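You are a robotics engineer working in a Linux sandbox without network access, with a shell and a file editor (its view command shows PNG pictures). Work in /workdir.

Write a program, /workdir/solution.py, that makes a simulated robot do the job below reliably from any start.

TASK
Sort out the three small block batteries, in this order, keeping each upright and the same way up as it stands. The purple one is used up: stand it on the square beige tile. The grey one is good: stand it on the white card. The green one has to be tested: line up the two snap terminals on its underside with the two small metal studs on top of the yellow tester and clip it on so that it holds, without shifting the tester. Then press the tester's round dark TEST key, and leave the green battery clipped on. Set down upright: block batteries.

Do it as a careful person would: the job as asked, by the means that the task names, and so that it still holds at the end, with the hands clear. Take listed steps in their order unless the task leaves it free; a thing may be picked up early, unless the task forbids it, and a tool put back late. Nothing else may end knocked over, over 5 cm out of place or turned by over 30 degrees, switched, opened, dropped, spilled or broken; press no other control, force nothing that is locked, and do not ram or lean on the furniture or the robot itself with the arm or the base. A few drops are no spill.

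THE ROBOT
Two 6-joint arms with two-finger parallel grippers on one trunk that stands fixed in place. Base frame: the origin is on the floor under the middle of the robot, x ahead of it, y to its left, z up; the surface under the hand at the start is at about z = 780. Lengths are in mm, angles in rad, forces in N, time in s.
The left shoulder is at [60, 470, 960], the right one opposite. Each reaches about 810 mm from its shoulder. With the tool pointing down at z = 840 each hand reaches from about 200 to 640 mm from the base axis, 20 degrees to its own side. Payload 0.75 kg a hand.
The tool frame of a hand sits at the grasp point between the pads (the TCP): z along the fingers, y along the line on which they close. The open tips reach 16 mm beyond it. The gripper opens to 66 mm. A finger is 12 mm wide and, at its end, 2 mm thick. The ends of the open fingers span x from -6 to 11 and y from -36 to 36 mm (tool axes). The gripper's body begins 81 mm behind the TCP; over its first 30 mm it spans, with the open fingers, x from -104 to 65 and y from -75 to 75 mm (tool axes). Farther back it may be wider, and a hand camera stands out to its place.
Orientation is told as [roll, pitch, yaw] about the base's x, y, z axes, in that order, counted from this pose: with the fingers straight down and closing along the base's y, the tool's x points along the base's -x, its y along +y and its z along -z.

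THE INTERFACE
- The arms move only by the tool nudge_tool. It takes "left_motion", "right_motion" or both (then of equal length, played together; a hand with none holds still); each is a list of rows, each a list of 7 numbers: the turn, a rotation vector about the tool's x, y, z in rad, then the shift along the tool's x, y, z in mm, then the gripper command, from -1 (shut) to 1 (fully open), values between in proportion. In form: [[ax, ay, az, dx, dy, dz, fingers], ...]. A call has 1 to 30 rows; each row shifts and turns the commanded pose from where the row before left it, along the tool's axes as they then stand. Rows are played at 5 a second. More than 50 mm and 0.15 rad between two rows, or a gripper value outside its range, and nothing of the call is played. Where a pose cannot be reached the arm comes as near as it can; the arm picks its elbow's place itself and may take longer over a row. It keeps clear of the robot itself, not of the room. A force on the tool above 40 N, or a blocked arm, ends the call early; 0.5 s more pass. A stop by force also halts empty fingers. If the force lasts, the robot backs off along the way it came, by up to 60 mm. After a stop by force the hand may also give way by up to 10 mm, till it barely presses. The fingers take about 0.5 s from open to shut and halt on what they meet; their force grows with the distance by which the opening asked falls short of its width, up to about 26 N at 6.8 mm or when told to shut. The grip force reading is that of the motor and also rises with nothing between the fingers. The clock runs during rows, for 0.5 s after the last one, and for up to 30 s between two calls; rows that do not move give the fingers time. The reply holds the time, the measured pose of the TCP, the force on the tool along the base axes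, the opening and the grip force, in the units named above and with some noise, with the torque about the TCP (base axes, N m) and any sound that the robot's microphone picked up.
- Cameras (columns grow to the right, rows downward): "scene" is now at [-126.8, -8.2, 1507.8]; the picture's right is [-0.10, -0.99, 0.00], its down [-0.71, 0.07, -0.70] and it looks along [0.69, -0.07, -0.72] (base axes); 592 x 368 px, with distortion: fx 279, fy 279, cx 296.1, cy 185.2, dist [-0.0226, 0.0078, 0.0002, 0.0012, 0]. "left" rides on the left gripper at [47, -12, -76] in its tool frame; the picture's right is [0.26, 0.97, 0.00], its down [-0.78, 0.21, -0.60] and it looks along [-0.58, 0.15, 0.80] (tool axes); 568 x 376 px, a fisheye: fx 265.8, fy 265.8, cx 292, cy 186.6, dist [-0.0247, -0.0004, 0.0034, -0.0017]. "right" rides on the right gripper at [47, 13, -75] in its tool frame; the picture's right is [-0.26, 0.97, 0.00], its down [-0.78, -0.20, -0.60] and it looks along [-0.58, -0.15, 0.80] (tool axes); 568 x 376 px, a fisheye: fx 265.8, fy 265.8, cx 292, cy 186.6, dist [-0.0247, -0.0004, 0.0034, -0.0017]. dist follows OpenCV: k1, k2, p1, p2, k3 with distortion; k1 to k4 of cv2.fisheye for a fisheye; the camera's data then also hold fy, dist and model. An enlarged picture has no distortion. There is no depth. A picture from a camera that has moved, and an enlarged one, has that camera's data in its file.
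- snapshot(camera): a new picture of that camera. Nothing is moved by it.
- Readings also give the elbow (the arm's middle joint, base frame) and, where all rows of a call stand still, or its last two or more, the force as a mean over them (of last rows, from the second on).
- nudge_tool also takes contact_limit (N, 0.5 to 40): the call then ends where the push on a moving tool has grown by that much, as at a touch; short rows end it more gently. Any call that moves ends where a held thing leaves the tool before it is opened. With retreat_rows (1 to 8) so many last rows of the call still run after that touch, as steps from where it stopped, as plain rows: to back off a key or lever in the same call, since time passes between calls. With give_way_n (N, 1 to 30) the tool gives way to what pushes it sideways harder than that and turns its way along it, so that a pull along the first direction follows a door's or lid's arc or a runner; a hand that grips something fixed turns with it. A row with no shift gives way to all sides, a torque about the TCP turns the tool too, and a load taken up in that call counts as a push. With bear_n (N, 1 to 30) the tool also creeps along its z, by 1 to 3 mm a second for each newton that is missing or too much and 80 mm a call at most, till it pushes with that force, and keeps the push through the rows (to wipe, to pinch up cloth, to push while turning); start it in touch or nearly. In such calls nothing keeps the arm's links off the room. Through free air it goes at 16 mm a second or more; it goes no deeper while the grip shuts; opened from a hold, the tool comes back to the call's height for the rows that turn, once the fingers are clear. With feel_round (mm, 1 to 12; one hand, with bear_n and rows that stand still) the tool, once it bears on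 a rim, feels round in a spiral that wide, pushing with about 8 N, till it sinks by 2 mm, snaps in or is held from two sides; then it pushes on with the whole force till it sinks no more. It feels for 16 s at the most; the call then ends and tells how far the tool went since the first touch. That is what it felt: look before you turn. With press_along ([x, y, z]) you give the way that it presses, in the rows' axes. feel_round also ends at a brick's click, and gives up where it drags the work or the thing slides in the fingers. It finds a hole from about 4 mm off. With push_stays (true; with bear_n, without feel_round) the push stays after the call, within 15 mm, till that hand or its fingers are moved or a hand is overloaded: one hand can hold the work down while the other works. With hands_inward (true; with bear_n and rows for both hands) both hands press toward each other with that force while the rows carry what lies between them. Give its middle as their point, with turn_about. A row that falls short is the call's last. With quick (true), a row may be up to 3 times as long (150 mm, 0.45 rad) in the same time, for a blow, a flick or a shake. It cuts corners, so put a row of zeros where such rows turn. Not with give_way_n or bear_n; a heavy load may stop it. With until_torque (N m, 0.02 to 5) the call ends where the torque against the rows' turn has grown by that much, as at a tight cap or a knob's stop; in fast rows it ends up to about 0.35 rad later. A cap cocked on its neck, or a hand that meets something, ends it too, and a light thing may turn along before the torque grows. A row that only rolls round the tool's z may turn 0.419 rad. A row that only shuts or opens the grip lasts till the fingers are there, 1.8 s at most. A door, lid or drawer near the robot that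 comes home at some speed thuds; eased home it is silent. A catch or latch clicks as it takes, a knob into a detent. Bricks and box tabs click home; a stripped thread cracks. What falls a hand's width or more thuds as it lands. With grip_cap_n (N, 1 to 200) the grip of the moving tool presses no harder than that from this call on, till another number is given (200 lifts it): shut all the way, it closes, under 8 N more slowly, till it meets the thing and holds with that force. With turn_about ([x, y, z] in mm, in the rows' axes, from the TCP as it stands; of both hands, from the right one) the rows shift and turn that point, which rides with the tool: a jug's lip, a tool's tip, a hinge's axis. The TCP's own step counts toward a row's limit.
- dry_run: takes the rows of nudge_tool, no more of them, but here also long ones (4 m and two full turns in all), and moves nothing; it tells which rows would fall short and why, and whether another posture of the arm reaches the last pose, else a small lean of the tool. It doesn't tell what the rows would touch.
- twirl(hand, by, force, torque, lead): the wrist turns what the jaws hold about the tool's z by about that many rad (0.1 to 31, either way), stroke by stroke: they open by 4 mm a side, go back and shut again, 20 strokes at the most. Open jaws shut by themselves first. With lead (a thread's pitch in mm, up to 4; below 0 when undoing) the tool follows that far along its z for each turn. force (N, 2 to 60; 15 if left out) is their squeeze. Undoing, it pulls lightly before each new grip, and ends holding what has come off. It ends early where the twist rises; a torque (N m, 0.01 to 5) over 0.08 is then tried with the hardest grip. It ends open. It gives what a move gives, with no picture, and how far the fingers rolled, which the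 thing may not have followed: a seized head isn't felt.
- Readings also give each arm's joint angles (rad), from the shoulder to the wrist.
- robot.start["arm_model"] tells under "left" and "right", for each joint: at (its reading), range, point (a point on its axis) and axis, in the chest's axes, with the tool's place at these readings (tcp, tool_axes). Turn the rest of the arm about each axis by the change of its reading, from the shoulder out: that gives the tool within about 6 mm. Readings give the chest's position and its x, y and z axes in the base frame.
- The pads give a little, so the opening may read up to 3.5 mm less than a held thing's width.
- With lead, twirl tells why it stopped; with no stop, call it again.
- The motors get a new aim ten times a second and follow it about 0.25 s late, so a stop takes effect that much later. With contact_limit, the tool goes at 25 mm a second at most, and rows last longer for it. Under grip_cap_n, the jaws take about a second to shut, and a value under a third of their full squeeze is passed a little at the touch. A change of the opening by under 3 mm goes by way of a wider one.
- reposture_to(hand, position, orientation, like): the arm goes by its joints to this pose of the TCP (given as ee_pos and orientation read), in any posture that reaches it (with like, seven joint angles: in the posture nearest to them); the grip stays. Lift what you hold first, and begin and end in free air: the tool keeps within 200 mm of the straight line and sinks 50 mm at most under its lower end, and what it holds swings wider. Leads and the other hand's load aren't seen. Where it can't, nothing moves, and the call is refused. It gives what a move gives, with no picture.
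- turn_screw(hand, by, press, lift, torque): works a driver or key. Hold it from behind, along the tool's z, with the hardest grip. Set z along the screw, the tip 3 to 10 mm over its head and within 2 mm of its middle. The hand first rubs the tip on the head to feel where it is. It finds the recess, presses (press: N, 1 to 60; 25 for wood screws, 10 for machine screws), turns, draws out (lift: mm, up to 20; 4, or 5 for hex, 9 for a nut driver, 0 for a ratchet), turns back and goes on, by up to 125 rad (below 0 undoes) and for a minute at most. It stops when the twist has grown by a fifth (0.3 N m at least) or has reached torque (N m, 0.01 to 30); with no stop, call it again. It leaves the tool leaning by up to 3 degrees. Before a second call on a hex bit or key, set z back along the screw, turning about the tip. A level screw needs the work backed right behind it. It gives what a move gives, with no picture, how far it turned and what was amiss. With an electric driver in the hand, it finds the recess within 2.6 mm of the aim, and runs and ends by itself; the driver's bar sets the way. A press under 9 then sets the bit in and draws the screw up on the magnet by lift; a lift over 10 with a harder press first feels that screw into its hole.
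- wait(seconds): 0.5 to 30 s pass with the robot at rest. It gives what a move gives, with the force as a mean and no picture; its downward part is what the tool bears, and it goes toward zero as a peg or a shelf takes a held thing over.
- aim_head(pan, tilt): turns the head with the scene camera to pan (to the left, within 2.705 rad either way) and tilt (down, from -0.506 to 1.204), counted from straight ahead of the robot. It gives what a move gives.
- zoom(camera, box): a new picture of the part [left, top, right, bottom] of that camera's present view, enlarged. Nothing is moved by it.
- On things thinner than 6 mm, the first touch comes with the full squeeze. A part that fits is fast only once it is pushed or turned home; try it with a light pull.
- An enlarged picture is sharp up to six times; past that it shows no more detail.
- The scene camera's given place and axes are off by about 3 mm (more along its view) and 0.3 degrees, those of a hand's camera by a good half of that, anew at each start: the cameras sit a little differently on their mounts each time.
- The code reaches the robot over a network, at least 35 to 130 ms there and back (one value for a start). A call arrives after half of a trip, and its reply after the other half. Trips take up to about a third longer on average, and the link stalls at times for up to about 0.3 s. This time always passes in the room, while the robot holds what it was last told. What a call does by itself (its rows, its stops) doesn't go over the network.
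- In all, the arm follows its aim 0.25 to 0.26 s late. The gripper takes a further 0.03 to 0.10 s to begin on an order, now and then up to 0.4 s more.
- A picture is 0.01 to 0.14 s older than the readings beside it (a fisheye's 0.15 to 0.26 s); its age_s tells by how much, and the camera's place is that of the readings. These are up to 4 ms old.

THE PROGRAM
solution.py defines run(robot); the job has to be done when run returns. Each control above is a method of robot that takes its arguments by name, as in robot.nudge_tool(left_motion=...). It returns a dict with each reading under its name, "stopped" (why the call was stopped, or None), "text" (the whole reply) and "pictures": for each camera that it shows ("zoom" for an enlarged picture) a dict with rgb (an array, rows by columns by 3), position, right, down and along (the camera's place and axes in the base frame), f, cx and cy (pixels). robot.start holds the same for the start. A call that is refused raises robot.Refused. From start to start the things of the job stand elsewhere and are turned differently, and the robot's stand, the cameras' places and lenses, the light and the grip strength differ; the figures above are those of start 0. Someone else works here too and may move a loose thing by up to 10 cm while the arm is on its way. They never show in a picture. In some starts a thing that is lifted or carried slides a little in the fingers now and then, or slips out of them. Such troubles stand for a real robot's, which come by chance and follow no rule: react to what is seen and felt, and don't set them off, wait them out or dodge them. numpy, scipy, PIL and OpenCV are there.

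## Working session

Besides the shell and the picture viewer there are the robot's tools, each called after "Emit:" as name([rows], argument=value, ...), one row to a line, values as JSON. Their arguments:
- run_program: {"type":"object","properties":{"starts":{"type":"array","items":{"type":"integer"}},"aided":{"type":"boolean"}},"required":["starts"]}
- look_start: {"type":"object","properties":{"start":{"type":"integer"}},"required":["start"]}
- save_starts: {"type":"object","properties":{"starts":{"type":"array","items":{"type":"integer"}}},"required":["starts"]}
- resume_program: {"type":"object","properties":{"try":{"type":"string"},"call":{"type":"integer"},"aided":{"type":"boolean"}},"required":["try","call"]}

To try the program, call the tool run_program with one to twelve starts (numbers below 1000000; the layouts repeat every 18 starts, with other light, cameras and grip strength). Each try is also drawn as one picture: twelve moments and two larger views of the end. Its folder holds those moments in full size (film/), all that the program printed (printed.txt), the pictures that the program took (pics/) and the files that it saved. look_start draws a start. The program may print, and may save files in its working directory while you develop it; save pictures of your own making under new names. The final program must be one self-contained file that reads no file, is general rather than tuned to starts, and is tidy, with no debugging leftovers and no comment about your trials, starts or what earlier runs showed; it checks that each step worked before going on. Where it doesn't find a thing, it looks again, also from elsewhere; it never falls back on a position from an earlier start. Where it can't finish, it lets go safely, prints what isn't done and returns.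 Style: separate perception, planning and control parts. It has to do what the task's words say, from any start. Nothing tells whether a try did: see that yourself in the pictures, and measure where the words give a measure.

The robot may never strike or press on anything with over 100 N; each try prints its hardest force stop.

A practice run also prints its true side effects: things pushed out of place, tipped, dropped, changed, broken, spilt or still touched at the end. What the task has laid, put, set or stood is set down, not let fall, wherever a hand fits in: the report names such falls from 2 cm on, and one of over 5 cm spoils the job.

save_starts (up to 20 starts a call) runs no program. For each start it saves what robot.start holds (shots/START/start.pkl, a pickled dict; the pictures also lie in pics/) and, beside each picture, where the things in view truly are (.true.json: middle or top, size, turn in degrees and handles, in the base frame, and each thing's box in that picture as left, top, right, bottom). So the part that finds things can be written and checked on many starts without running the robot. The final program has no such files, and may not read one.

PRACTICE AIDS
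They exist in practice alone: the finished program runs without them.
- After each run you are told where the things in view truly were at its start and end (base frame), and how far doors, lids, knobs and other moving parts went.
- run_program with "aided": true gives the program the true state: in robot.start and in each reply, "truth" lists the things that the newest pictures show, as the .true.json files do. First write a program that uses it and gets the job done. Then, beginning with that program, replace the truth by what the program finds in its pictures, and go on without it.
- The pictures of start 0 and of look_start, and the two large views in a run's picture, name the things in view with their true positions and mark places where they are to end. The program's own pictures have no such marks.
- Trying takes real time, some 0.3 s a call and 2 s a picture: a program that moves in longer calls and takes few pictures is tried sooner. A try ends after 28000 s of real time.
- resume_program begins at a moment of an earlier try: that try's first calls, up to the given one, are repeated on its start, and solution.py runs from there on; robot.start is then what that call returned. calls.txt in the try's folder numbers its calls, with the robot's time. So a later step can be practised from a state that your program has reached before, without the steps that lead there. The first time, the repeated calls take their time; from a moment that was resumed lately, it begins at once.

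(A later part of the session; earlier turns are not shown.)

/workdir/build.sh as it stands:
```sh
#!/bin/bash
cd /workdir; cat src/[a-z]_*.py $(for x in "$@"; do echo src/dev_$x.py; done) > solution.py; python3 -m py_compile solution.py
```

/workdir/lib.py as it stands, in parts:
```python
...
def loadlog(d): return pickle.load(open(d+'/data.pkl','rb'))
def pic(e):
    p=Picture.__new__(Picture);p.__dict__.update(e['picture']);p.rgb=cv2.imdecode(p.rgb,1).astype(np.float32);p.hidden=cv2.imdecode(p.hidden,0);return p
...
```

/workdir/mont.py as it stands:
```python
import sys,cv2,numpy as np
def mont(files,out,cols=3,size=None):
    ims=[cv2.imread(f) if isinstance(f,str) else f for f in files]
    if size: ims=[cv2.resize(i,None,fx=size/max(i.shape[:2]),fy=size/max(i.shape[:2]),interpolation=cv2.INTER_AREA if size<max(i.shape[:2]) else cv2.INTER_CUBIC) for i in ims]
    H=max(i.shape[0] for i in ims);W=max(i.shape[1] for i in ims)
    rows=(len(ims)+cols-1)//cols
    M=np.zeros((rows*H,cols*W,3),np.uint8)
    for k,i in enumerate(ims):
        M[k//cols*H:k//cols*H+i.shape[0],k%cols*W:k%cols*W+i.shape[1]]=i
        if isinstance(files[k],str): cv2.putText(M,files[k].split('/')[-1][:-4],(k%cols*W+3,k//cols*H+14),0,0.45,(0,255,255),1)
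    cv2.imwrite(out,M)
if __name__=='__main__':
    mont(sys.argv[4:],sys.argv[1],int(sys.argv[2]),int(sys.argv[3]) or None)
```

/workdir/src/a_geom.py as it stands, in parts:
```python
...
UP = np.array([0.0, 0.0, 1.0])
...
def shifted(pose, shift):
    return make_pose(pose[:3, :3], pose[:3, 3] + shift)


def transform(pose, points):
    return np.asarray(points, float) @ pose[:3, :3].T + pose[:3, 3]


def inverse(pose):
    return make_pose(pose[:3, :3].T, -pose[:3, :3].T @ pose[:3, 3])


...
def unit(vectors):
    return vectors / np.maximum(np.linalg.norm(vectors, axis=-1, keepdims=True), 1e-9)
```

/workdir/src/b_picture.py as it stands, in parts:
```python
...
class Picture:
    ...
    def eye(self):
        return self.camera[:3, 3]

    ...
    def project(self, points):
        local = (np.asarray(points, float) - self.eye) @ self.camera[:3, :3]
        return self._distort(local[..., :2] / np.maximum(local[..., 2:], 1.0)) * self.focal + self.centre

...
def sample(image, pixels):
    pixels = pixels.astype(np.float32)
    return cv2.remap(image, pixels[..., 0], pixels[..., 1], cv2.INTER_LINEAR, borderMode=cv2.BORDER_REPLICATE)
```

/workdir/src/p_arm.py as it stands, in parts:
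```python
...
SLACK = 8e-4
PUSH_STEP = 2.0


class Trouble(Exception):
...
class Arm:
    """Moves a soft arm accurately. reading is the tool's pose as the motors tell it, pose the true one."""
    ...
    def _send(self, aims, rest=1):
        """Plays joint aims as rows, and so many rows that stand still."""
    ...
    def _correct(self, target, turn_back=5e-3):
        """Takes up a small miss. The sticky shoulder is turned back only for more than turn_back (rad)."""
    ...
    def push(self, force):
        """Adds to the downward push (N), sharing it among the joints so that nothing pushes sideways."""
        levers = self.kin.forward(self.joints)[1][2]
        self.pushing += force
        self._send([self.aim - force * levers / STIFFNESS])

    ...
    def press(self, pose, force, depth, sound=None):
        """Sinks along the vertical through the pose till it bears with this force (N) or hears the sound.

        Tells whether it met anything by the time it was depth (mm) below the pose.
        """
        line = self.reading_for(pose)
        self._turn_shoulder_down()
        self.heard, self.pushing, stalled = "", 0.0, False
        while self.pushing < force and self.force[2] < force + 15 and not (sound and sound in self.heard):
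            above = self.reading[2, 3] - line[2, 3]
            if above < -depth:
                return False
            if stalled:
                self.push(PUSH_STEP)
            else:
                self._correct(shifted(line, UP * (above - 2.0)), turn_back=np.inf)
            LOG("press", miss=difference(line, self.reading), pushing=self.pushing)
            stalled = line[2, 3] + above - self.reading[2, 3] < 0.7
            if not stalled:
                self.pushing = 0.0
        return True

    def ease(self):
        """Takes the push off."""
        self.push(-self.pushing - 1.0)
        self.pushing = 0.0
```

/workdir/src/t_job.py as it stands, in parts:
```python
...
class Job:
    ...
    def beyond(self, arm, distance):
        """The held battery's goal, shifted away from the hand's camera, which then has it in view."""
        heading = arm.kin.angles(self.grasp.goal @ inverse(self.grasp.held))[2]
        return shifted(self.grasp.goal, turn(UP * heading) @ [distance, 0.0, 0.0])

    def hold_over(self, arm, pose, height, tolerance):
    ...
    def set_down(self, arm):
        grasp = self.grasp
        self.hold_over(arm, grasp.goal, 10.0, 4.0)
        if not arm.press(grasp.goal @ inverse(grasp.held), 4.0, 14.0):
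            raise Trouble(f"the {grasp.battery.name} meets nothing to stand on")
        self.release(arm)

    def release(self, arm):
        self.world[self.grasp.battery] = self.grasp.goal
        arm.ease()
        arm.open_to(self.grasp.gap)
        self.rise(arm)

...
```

```bash
cd /workdir; python3 - <<'EOF'
def sub(f,a,b):
    s=open(f).read();assert s.count(a)==1,(f,a,s.count(a));open(f,'w').write(s.replace(a,b))
sub('src/p_arm.py','''            if stalled:
                self.push(PUSH_STEP)
            else:
                self._correct(shifted(line, UP * (above - 2.0)), turn_back=np.inf)
''','''            if stalled:
                self.push(PUSH_STEP)
            else:
                aside = (self.reading - line)[:3, 3] * [1, 1, 0]
                left_over = unit(aside) * max(np.linalg.norm(aside) - DRAG, 0) * (above < 2.0)
                self._correct(shifted(line, left_over + UP * (above - 2.0)), turn_back=np.inf)
''')
sub('src/p_arm.py','PUSH_STEP = 2.0\n','PUSH_STEP = 2.0\nDRAG = 1.2                      # the longest step sideways for a tool that may be in touch\n')
sub('src/t_job.py','''meets nothing to stand on")
        self.release(arm)''','''meets nothing to stand on")
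        arm.ease()
        self.release(arm)''')
sub('src/t_job.py','''self.grasp.goal
        arm.ease()
        arm.open_to''','''self.grasp.goal
        arm.open_to''')
EOF
cat > src/dev_fault.py <<'EOF'

# fault injection: each battery is let fall once on its way; the fingers open while the arm moves
_dropped=set();_carry=Job.carry;_travel=Arm.travel;_arm={}
def _carry2(self,arm,goals,**kw):
    b=self.grasp.battery
    if b not in _dropped: _arm[arm.side]=b
    return _carry(self,arm,goals,**kw)
def _travel2(self,poses,step=24.0):
    b=_arm.get(self.side)
    if b is not None and step==15.0:
        del _arm[self.side];_dropped.add(b)
        self.opening=self.gap+7
        _travel(self,poses,step)
        self.opening=0.0;self._send([],rest=3)
        print(' dropped',b.name,_N,[(t['centre'],t['tilt'],t['foot_top_z']) for t in self.reply.get('truth',[]) if t['name'].startswith(b.name[:4]) and 'batt' in t['name']])
        return
    _travel(self,poses,step)
Job.carry=_carry2;Arm.travel=_travel2
EOF
./build.sh log fault
```

```text
(no output)
```

Emit:
run_program(starts=[1,2,3,4], aided=true)

```text
start 1: the program ran to its end; ended at 288 s after 317 calls; force stops 0; side effects: block tipped; picture: runs/018_start1/film.png
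truly, at the start (base frame, mm): purple block battery middle [340.0, 185.0, 803.0], turned -52.0 degrees; ceramic tile middle [391.0, 300.0, 784.0], turned -42.0 degrees; grey block battery middle [328.0, -145.0, 803.0], turned 67.0 degrees; job card middle [304.0, -257.0, 780.0], turned -130.0 degrees; fuse and battery tester middle [397.0, -3.0, 795.0], turned 163.0 degrees; test key middle [370.0, -18.0, 806.0], slid to -0.0 (shut 0.0, open 2.0); green block battery middle [410.0, -110.0, 803.0], turned 180.0 degrees; spare 2 A fuse middle [510.0, -105.0, 783.0], turned 144.0 degrees; sleeved earth link middle [551.0, 113.0, 783.0], turned -161.0 degrees; spare heat sink middle [530.0, 310.0, 791.0], turned -90.0 degrees; spare 5 A fuse middle [550.0, -105.0, 783.0], turned -160.0 degrees; tuner board middle [570.0, 196.0, 786.0], turned 180.0 degrees; relay board middle [580.0, -190.0, 788.0], turned 166.0 degrees; thermal paste tin middle [515.0, 395.0, 789.0], turned 180.0 degrees; solder reel middle [644.0, 90.0, 813.0], turned 180.0 degrees
truly, at the end (base frame, mm): purple block battery middle [366.0, 204.0, 793.0], turned -52.0 degrees; ceramic tile middle [391.0, 300.0, 784.0], turned -42.0 degrees; grey block battery middle [328.0, -145.0, 803.0], turned 67.0 degrees; job card middle [304.0, -257.0, 780.0], turned -130.0 degrees; fuse and battery tester middle [397.0, -3.0, 795.0], turned 163.0 degrees; test key middle [370.0, -18.0, 806.0], slid to -0.0 (shut 0.0, open 2.0); bass speaker box middle [560.0, -588.0, 814.0], turned 180.0 degrees; paste spreader middle [550.0, 480.0, 784.0], turned 156.0 degrees; button board middle [580.0, 680.0, 786.0], turned -163.0 degrees; thermal paste tin middle [515.0, 395.0, 789.0], turned 180.0 degrees; cord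 cover plate middle [622.0, -417.0, 818.0], turned 164.0 degrees; flux brush middle [355.0, -940.0, 786.0], turned 180.0 degrees; sleeved mains lead middle [638.0, -395.0, 826.0]; spare heat sink middle [530.0, 310.0, 791.0], turned -90.0 degrees; backlight strip middle [655.0, 430.0, 787.0], turned 180.0 degrees; ink pad middle [640.0, 780.0, 785.0], turned -167.0 degrees
truly, parts that move: test key slides from 0 (shut) to 2 (open) mm: -0 at the start, -0 to -0 on the way, -0 at the end; board holder jaw slides from 0 (shut) to 22 (open) mm: -0 at the start, -0 to -0 on the way, -0 at the end
 dropped purple battery [33] [([366.0, 204.0, 793.0], 90, [780.0, 806.0])]
Trouble: the purple battery has slipped out.
Trouble: the purple battery is not found.
Trouble: the purple battery is not found.
Trouble: the purple battery is not found.
Trouble: the purple battery is not found.
Trouble: the purple battery is not where it was.
Not done: stand the purple battery on the tile; stand the grey battery on the card; clip the green battery onto the tester; press the TEST key.

start 2: the program ran to its end; ended at 308 s after 305 calls; force stops 0; side effects: none; picture: runs/018_start2/film.png
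truly, at the start (base frame, mm): purple block battery middle [419.0, 186.0, 803.0], turned 140.0 degrees; ceramic tile middle [273.0, 297.0, 784.0], turned 77.0 degrees; grey block battery middle [316.0, -255.0, 803.0], turned -66.0 degrees; job card middle [271.0, -361.0, 780.0], turned 148.0 degrees; fuse and battery tester middle [322.0, 49.0, 795.0], turned 8.0 degrees; test key middle [341.0, 74.0, 806.0], slid to -0.0 (shut 0.0, open 2.0); green block battery middle [410.0, -160.0, 803.0], turned -180.0 degrees; spare 2 A fuse middle [510.0, -155.0, 783.0], turned 144.0 degrees; spare 5 A fuse middle [550.0, -155.0, 783.0], turned -160.0 degrees; relay board middle [580.0, -240.0, 788.0], turned 166.0 degrees; sleeved earth link middle [551.0, 63.0, 783.0], turned -161.0 degrees; spare heat sink middle [530.0, 260.0, 791.0], turned -90.0 degrees; tuner board middle [570.0, 146.0, 786.0], turned -180.0 degrees; thermal paste tin middle [515.0, 345.0, 789.0], turned -180.0 degrees; brass wool pot middle [660.0, -50.0, 800.0], turned -180.0 degrees; solder reel middle [644.0, 40.0, 813.0], turned -180.0 degrees
truly, at the end (base frame, mm): purple block battery middle [273.0, 296.0, 811.0], turned 140.0 degrees; ceramic tile middle [273.0, 297.0, 784.0], turned 77.0 degrees; grey block battery middle [270.0, -360.0, 804.0], turned -60.0 degrees; job card middle [271.0, -361.0, 780.0], turned 148.0 degrees; fuse and battery tester middle [322.0, 49.0, 795.0], turned 8.0 degrees; test key middle [341.0, 74.0, 806.0], slid to -0.0 (shut 0.0, open 2.0); bass speaker box middle [560.0, -638.0, 814.0], turned 180.0 degrees; button board middle [580.0, 630.0, 786.0], turned -163.0 degrees; paste spreader middle [550.0, 430.0, 784.0], turned 156.0 degrees; cord cover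 plate middle [622.0, -466.0, 818.0], turned 164.0 degrees; thermal paste tin middle [515.0, 345.0, 789.0], turned -180.0 degrees; ink pad middle [640.0, 730.0, 785.0], turned -167.0 degrees; backlight strip middle [655.0, 380.0, 787.0], turned -180.0 degrees; spare heat sink middle [530.0, 260.0, 791.0], turned -90.0 degrees; flux brush middle [355.0, -989.0, 786.0], turned 180.0 degrees
truly, parts that move: test key slides from 0 (shut) to 2 (open) mm: -0 at the start, -0 to 1.5 on the way, -0 at the end; board holder jaw slides from 0 (shut) to 22 (open) mm: -0 at the start, -0 to -0 on the way, -0 at the end
 dropped purple battery [34] [([418.0, 185.0, 803.0], 0, [780.0, 826.0])]
Trouble: the purple battery has slipped out.
 dropped grey battery [114] [([318.0, -256.0, 803.0], 0, [780.0, 826.0])]
Trouble: the grey battery has slipped out.
 dropped green battery [196] [([411.0, -161.0, 803.0], 0, [780.0, 826.0])]
Trouble: the green battery has slipped out.
  clip [256] [ 0.1  0.2  0.1  0.2 -0.1 -0.1] 0.0 heard: snap
  key [290] [-0.5  0.  -2.9 -0.4 -0.3  0.2] None heard: click
The job is done.

start 3: the program ran to its end; ended at 320 s after 365 calls; force stops 0; side effects: block tipped; picture: runs/018_start3/film.png
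truly, at the start (base frame, mm): purple block battery middle [375.0, 145.0, 803.0], turned -111.0 degrees; ceramic tile middle [384.0, 284.0, 784.0], turned 149.0 degrees; grey block battery middle [382.0, -340.0, 803.0], turned -178.0 degrees; job card middle [297.0, -378.0, 780.0], turned 8.0 degrees; fuse and battery tester middle [284.0, 22.0, 795.0], turned 15.0 degrees; test key middle [300.0, 49.0, 806.0], slid to -0.0 (shut 0.0, open 2.0); green block battery middle [410.0, -160.0, 803.0], turned 180.0 degrees; sleeved earth link middle [551.0, 63.0, 783.0], turned -161.0 degrees; spare heat sink middle [530.0, 260.0, 791.0], turned -90.0 degrees; tuner board middle [570.0, 146.0, 786.0], turned 180.0 degrees; thermal paste tin middle [515.0, 345.0, 789.0], turned 180.0 degrees; solder reel middle [644.0, 40.0, 813.0], turned 180.0 degrees; brass wool pot middle [660.0, -50.0, 800.0], turned 180.0 degrees; relay board middle [580.0, -240.0, 788.0], turned 166.0 degrees
truly, at the end (base frame, mm): purple block battery middle [385.0, 175.0, 788.0], turned 73.0 degrees; ceramic tile middle [384.0, 284.0, 784.0], turned 149.0 degrees; grey block battery middle [382.0, -340.0, 803.0], turned -178.0 degrees; job card middle [297.0, -378.0, 780.0], turned 8.0 degrees; fuse and battery tester middle [284.0, 22.0, 795.0], turned 15.0 degrees; test key middle [300.0, 49.0, 806.0], slid to -0.0 (shut 0.0, open 2.0); bass speaker box middle [560.0, -638.0, 814.0], turned 180.0 degrees; button board middle [580.0, 630.0, 786.0], turned -163.0 degrees; paste spreader middle [550.0, 430.0, 784.0], turned 156.0 degrees; cord cover plate middle [622.0, -467.0, 818.0], turned 164.0 degrees; thermal paste tin middle [515.0, 345.0, 789.0], turned 180.0 degrees; ink pad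 middle [640.0, 730.0, 785.0], turned -167.0 degrees; mains connector middle [653.0, -418.0, 808.0], turned 180.0 degrees; backlight strip middle [655.0, 380.0, 787.0], turned 180.0 degrees; spare heat sink middle [530.0, 260.0, 791.0], turned -90.0 degrees; flux brush middle [355.0, -990.0, 786.0], turned 180.0 degrees
truly, parts that move: test key slides from 0 (shut) to 2 (open) mm: -0 at the start, -0 to -0 on the way, -0 at the end; board holder jaw slides from 0 (shut) to 22 (open) mm: -0 at the start, -0 to -0 on the way, -0 at the end
 dropped purple battery [32] [([385.0, 175.0, 788.0], 90, [780.0, 797.0])]
Trouble: the purple battery has slipped out.
Trouble: the purple battery is not found.
Trouble: the purple battery is not found.
Trouble: the purple battery is not found.
Trouble: the purple battery is not found.
Trouble: the purple battery is not found.
Not done: stand the purple battery on the tile; stand the grey battery on the card; clip the green battery onto the tester; press the TEST key.

start 4: the program ran to its end; ended at 556 s after 489 calls; force stops 0; side effects: block tipped; picture: runs/018_start4/film.png
truly, at the start (base frame, mm): purple block battery middle [509.0, 91.0, 803.0], turned -70.0 degrees; ceramic tile middle [467.0, 300.0, 784.0], turned 39.0 degrees; grey block battery middle [441.0, -228.0, 803.0], turned -83.0 degrees; job card middle [377.0, -375.0, 780.0], turned -114.0 degrees; fuse and battery tester middle [462.0, -25.0, 795.0], turned -36.0 degrees; test key middle [493.0, -20.0, 806.0], slid to -0.0 (shut 0.0, open 2.0); green block battery middle [510.0, -160.0, 803.0], turned -180.0 degrees; relay board middle [680.0, -240.0, 788.0], turned 166.0 degrees; cord cover plate middle [722.0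, -466.0, 818.0], turned 164.0 degrees; mains connector middle [754.0, -418.0, 808.0], turned 180.0 degrees; spare heat sink middle [630.0, 260.0, 791.0], turned -90.0 degrees; sleeved earth link middle [651.0, 63.0, 783.0], turned -161.0 degrees; bass speaker box middle [660.0, -638.0, 814.0], turned 180.0 degrees; tuner board middle [670.0, 146.0, 786.0], turned -180.0 degrees; board holder jaw middle [820.0, -178.0, 822.0], slid to -0.0 (shut 0.0, open 22.0); board holder middle [820.0, -230.0, 800.0], turned -180.0 degrees
truly, at the end (base frame, mm): purple block battery middle [469.0, 300.0, 811.0], turned -100.0 degrees; ceramic tile middle [467.0, 300.0, 784.0], turned 39.0 degrees; grey block battery middle [444.0, -258.0, 788.0], turned -84.0 degrees; job card middle [377.0, -375.0, 780.0], turned -114.0 degrees; fuse and battery tester middle [462.0, -25.0, 795.0], turned -36.0 degrees; bass speaker box middle [660.0, -638.0, 814.0], turned 180.0 degrees; button board middle [680.0, 630.0, 786.0], turned -163.0 degrees; paste spreader middle [650.0, 430.0, 784.0], turned 156.0 degrees; thermal paste tin middle [615.0, 345.0, 789.0], turned -180.0 degrees; cord cover plate middle [722.0, -466.0, 818.0], turned 164.0 degrees
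truly, parts that move: test key slides from 0 (shut) to 2 (open) mm: -0 at the start, -0 to -0 on the way, -0 at the end; board holder jaw slides from 0 (shut) to 22 (open) mm: -0 at the start, -0 to -0 on the way, -0 at the end
 dropped purple battery [30] [([505.0, 92.0, 803.0], 0, [780.0, 826.0])]
Trouble: the purple battery has slipped out.
 dropped grey battery [107] [([444.0, -258.0, 788.0], 90, [780.0, 797.0])]
Trouble: the grey battery has slipped out.
Trouble: the grey battery is not where it was.
Trouble: the grey battery is not found.
Trouble: the grey battery is not found.
Trouble: the grey battery is not where it was.
Trouble: the grey battery is not found.
Not done: stand the grey battery on the card; clip the green battery onto the tester; press the TEST key.
```

```bash
cd /workdir; cat > lb.py <<'EOF'
from lib import *
# rectified wide faces of the batteries, from the hand pictures before the grasp
ims=[]
for d in sys.argv[1:]:
    L=loadlog(d)['log'];seen=set()
    for e in L:
        if e['tag']=='from_hand' and 'battery' in e['shape'] and e['shape'] not in seen:
            seen.add(e['shape'])
            fs=sorted(glob.glob(d+'/pics/%03d_*.png'%e['call']))
            if not fs: continue
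            p=pic(e);raw=cv2.imread(fs[0]);P=e['fit']['pose'];eye=transform(inverse(P),p.eye)
            if abs(eye[0])<25: continue
            s=np.sign(eye[0]);u,v=np.meshgrid(np.linspace(-15,15,150),np.linspace(25,-25,250))
            px=p.project(transform(P,np.stack([0*u+s*8.5,s*u,v],-1)))
            ims.append(sample(raw,px))
print(len(ims));ims=ims[:24]
while len(ims)%12: ims.append(ims[0]*0)
cv2.imwrite('pics/m.png',np.vstack([np.hstack(ims[i:i+12]) for i in range(0,len(ims),12)]))
EOF
ls runs/017_start45/pics | head -5; python3 lb.py runs/017* runs/015*
```

```text
000_left.json
000_left.png
000_right.json
000_right.png
000_scene.json
3
```

View /workdir/pics/m.png

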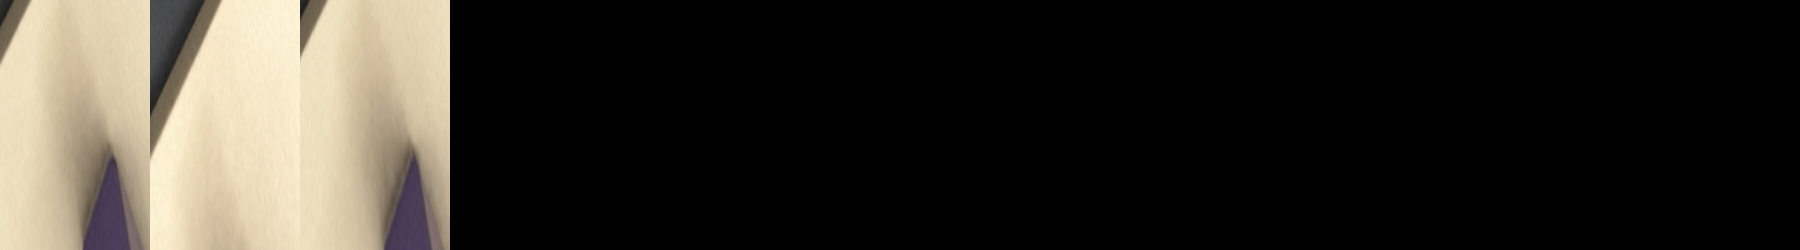

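```bash
cd /workdir; ls runs/017_start45/pics | grep png | sed -n '4,16p' | tr '\n' ' '; cat >> lib.py <<'EOF'
def rawfiles(d,L):
    calls=[e['call'] for e in L if e['tag']=='call' and e['name'] in('zoom','snapshot')]
    fs=[f for f in sorted(glob.glob(d+'/pics/*.png')) if not os.path.basename(f).startswith('000')]
    return dict(zip(calls,fs)) if len(fs)==len(calls) else None
EOF
sed -i "s#fs=sorted(glob.glob(d+'/pics/%03d_\*.png'%e\['call'\]))#fs=[rawfiles(d,L)[e['call']]]#" lb.py; python3 lb.py runs/017* runs/015*
```

```text
005_scene.png 006_zoom.png 007_zoom.png 008_zoom.png 009_zoom.png 010_zoom.png 011_zoom.png 012_zoom.png 013_zoom.png 015_zoom.png 019_left.png 020_zoom.png 026_zoom.png 26
```

View /workdir/pics/m.png

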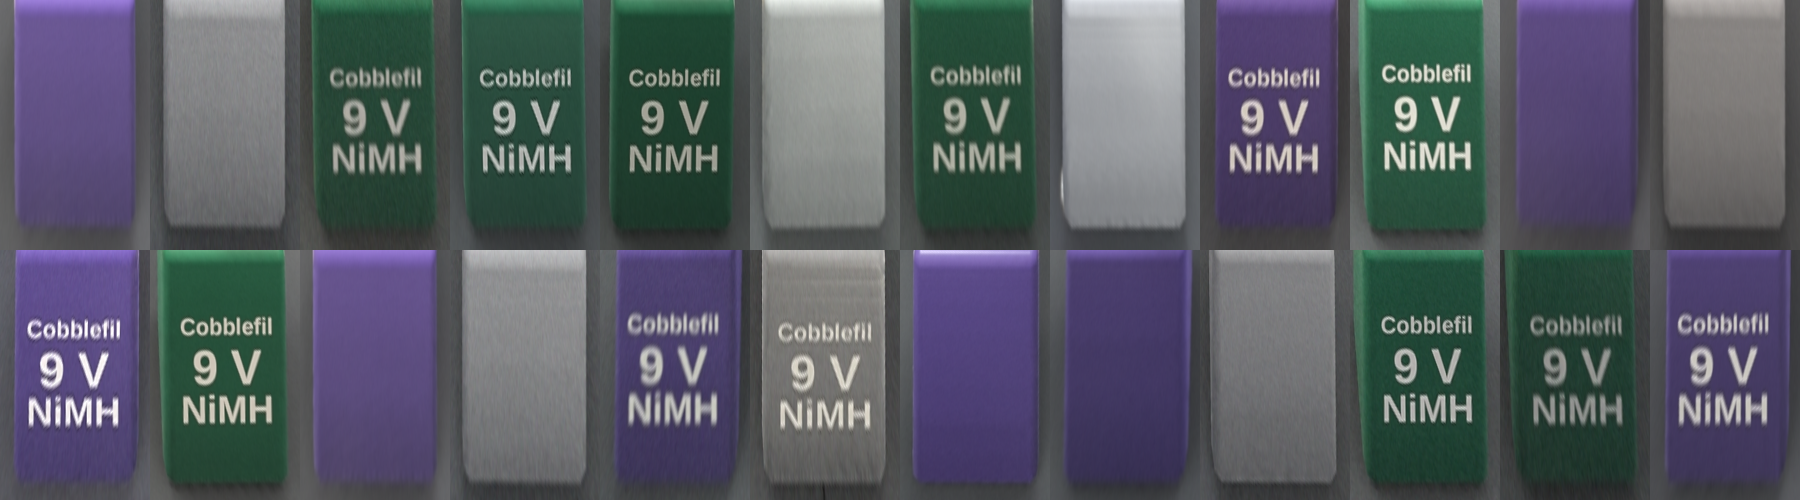

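```bash
cd /workdir; cp -r src src_v2; cat > lb2.py <<'EOF'
from lib import *
import matplotlib;matplotlib.use('Agg')
EOF
cat > lb2.py <<'EOF'
from lib import *
zs=np.arange(-18,18.01,.4);pr=[]
for d in sys.argv[1:]:
    L=loadlog(d)['log'];cnt={};rf=rawfiles(d,L)
    for e in L:
        if e['tag']=='from_hand' and e['shape'][:4] in('purp','gree'):
            cnt[e['shape']]=cnt.get(e['shape'],0)+1
            if cnt[e['shape']]!=3: continue
            p=pic(e);raw=cv2.imread(rf[e['call']]).astype(np.float32);P=e['fit']['pose'];eye=transform(inverse(P),p.eye)
            if abs(eye[0])<25: continue
            s=np.sign(eye[0]);u,v=np.meshgrid(np.linspace(-9.5,9.5,60),zs)
            f=sample(raw,p.project(transform(P,np.stack([0*u+s*8.5,u,v],-1)))).min(-1).mean(1)
            f-=np.percentile(f,10)
            if f.max()>30: pr.append(f/f.max())
pr=np.array(pr);print(len(pr))
for z,m,s in zip(zs,pr.mean(0),pr.std(0)):
    if abs(z)<13: print('%.1f:%.2f'%(z,m),end=' ')
M=loadlog(sys.argv[1])['model']['left'];print();print(np.array(M['point']));print(np.array(M['axis']));print(M['at'],M['tcp'])
EOF
python3 lb2.py runs/017* runs/015*
```

```text
12
-12.8:0.00 -12.4:0.00 -12.0:0.01 -11.6:0.01 -11.2:0.01 -10.8:0.01 -10.4:0.03 -10.0:0.18 -9.6:0.45 -9.2:0.71 -8.8:0.75 -8.4:0.78 -8.0:0.82 -7.6:0.88 -7.2:0.96 -6.8:0.94 -6.4:0.85 -6.0:0.78 -5.6:0.73 -5.2:0.68 -4.8:0.57 -4.4:0.30 -4.0:0.07 -3.6:0.04 -3.2:0.04 -2.8:0.07 -2.4:0.15 -2.0:0.32 -1.6:0.43 -1.2:0.46 -0.8:0.42 -0.4:0.38 -0.0:0.40 0.4:0.49 0.8:0.55 1.2:0.53 1.6:0.49 2.0:0.47 2.4:0.47 2.8:0.49 3.2:0.52 3.6:0.53 4.0:0.44 4.4:0.26 4.8:0.08 5.2:0.05 5.6:0.05 6.0:0.05 6.4:0.05 6.8:0.07 7.2:0.29 7.6:0.63 8.0:0.88 8.4:0.79 8.8:0.77 9.2:0.82 9.6:0.79 10.0:0.70 10.4:0.44 10.8:0.28 11.2:0.08 11.6:0.06 12.0:0.06 12.4:0.06 12.8:0.06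 
[[ 60.  470.  -48. ]
 [ 60.  470.    0. ]
 [ 60.  470.    0. ]
 [168.  382.1 272.3]
 [322.2 256.4 252. ]
 [399.4 193.6 241.9]
 [398.3 194.4 137.1]]
[[ 0.    0.   -1.  ]
 [ 0.63  0.78  0.  ]
 [ 0.    0.    0.  ]
 [ 0.63  0.78  0.  ]
 [-0.77  0.63  0.1 ]
 [ 0.63  0.78 -0.  ]
 [ 0.01 -0.01  1.  ]]
[0.68347, 0.27663, 0.0, 1.39591, 0.00087, 1.48161, 0.68033] [397.4, 195.1, 42.1]
```

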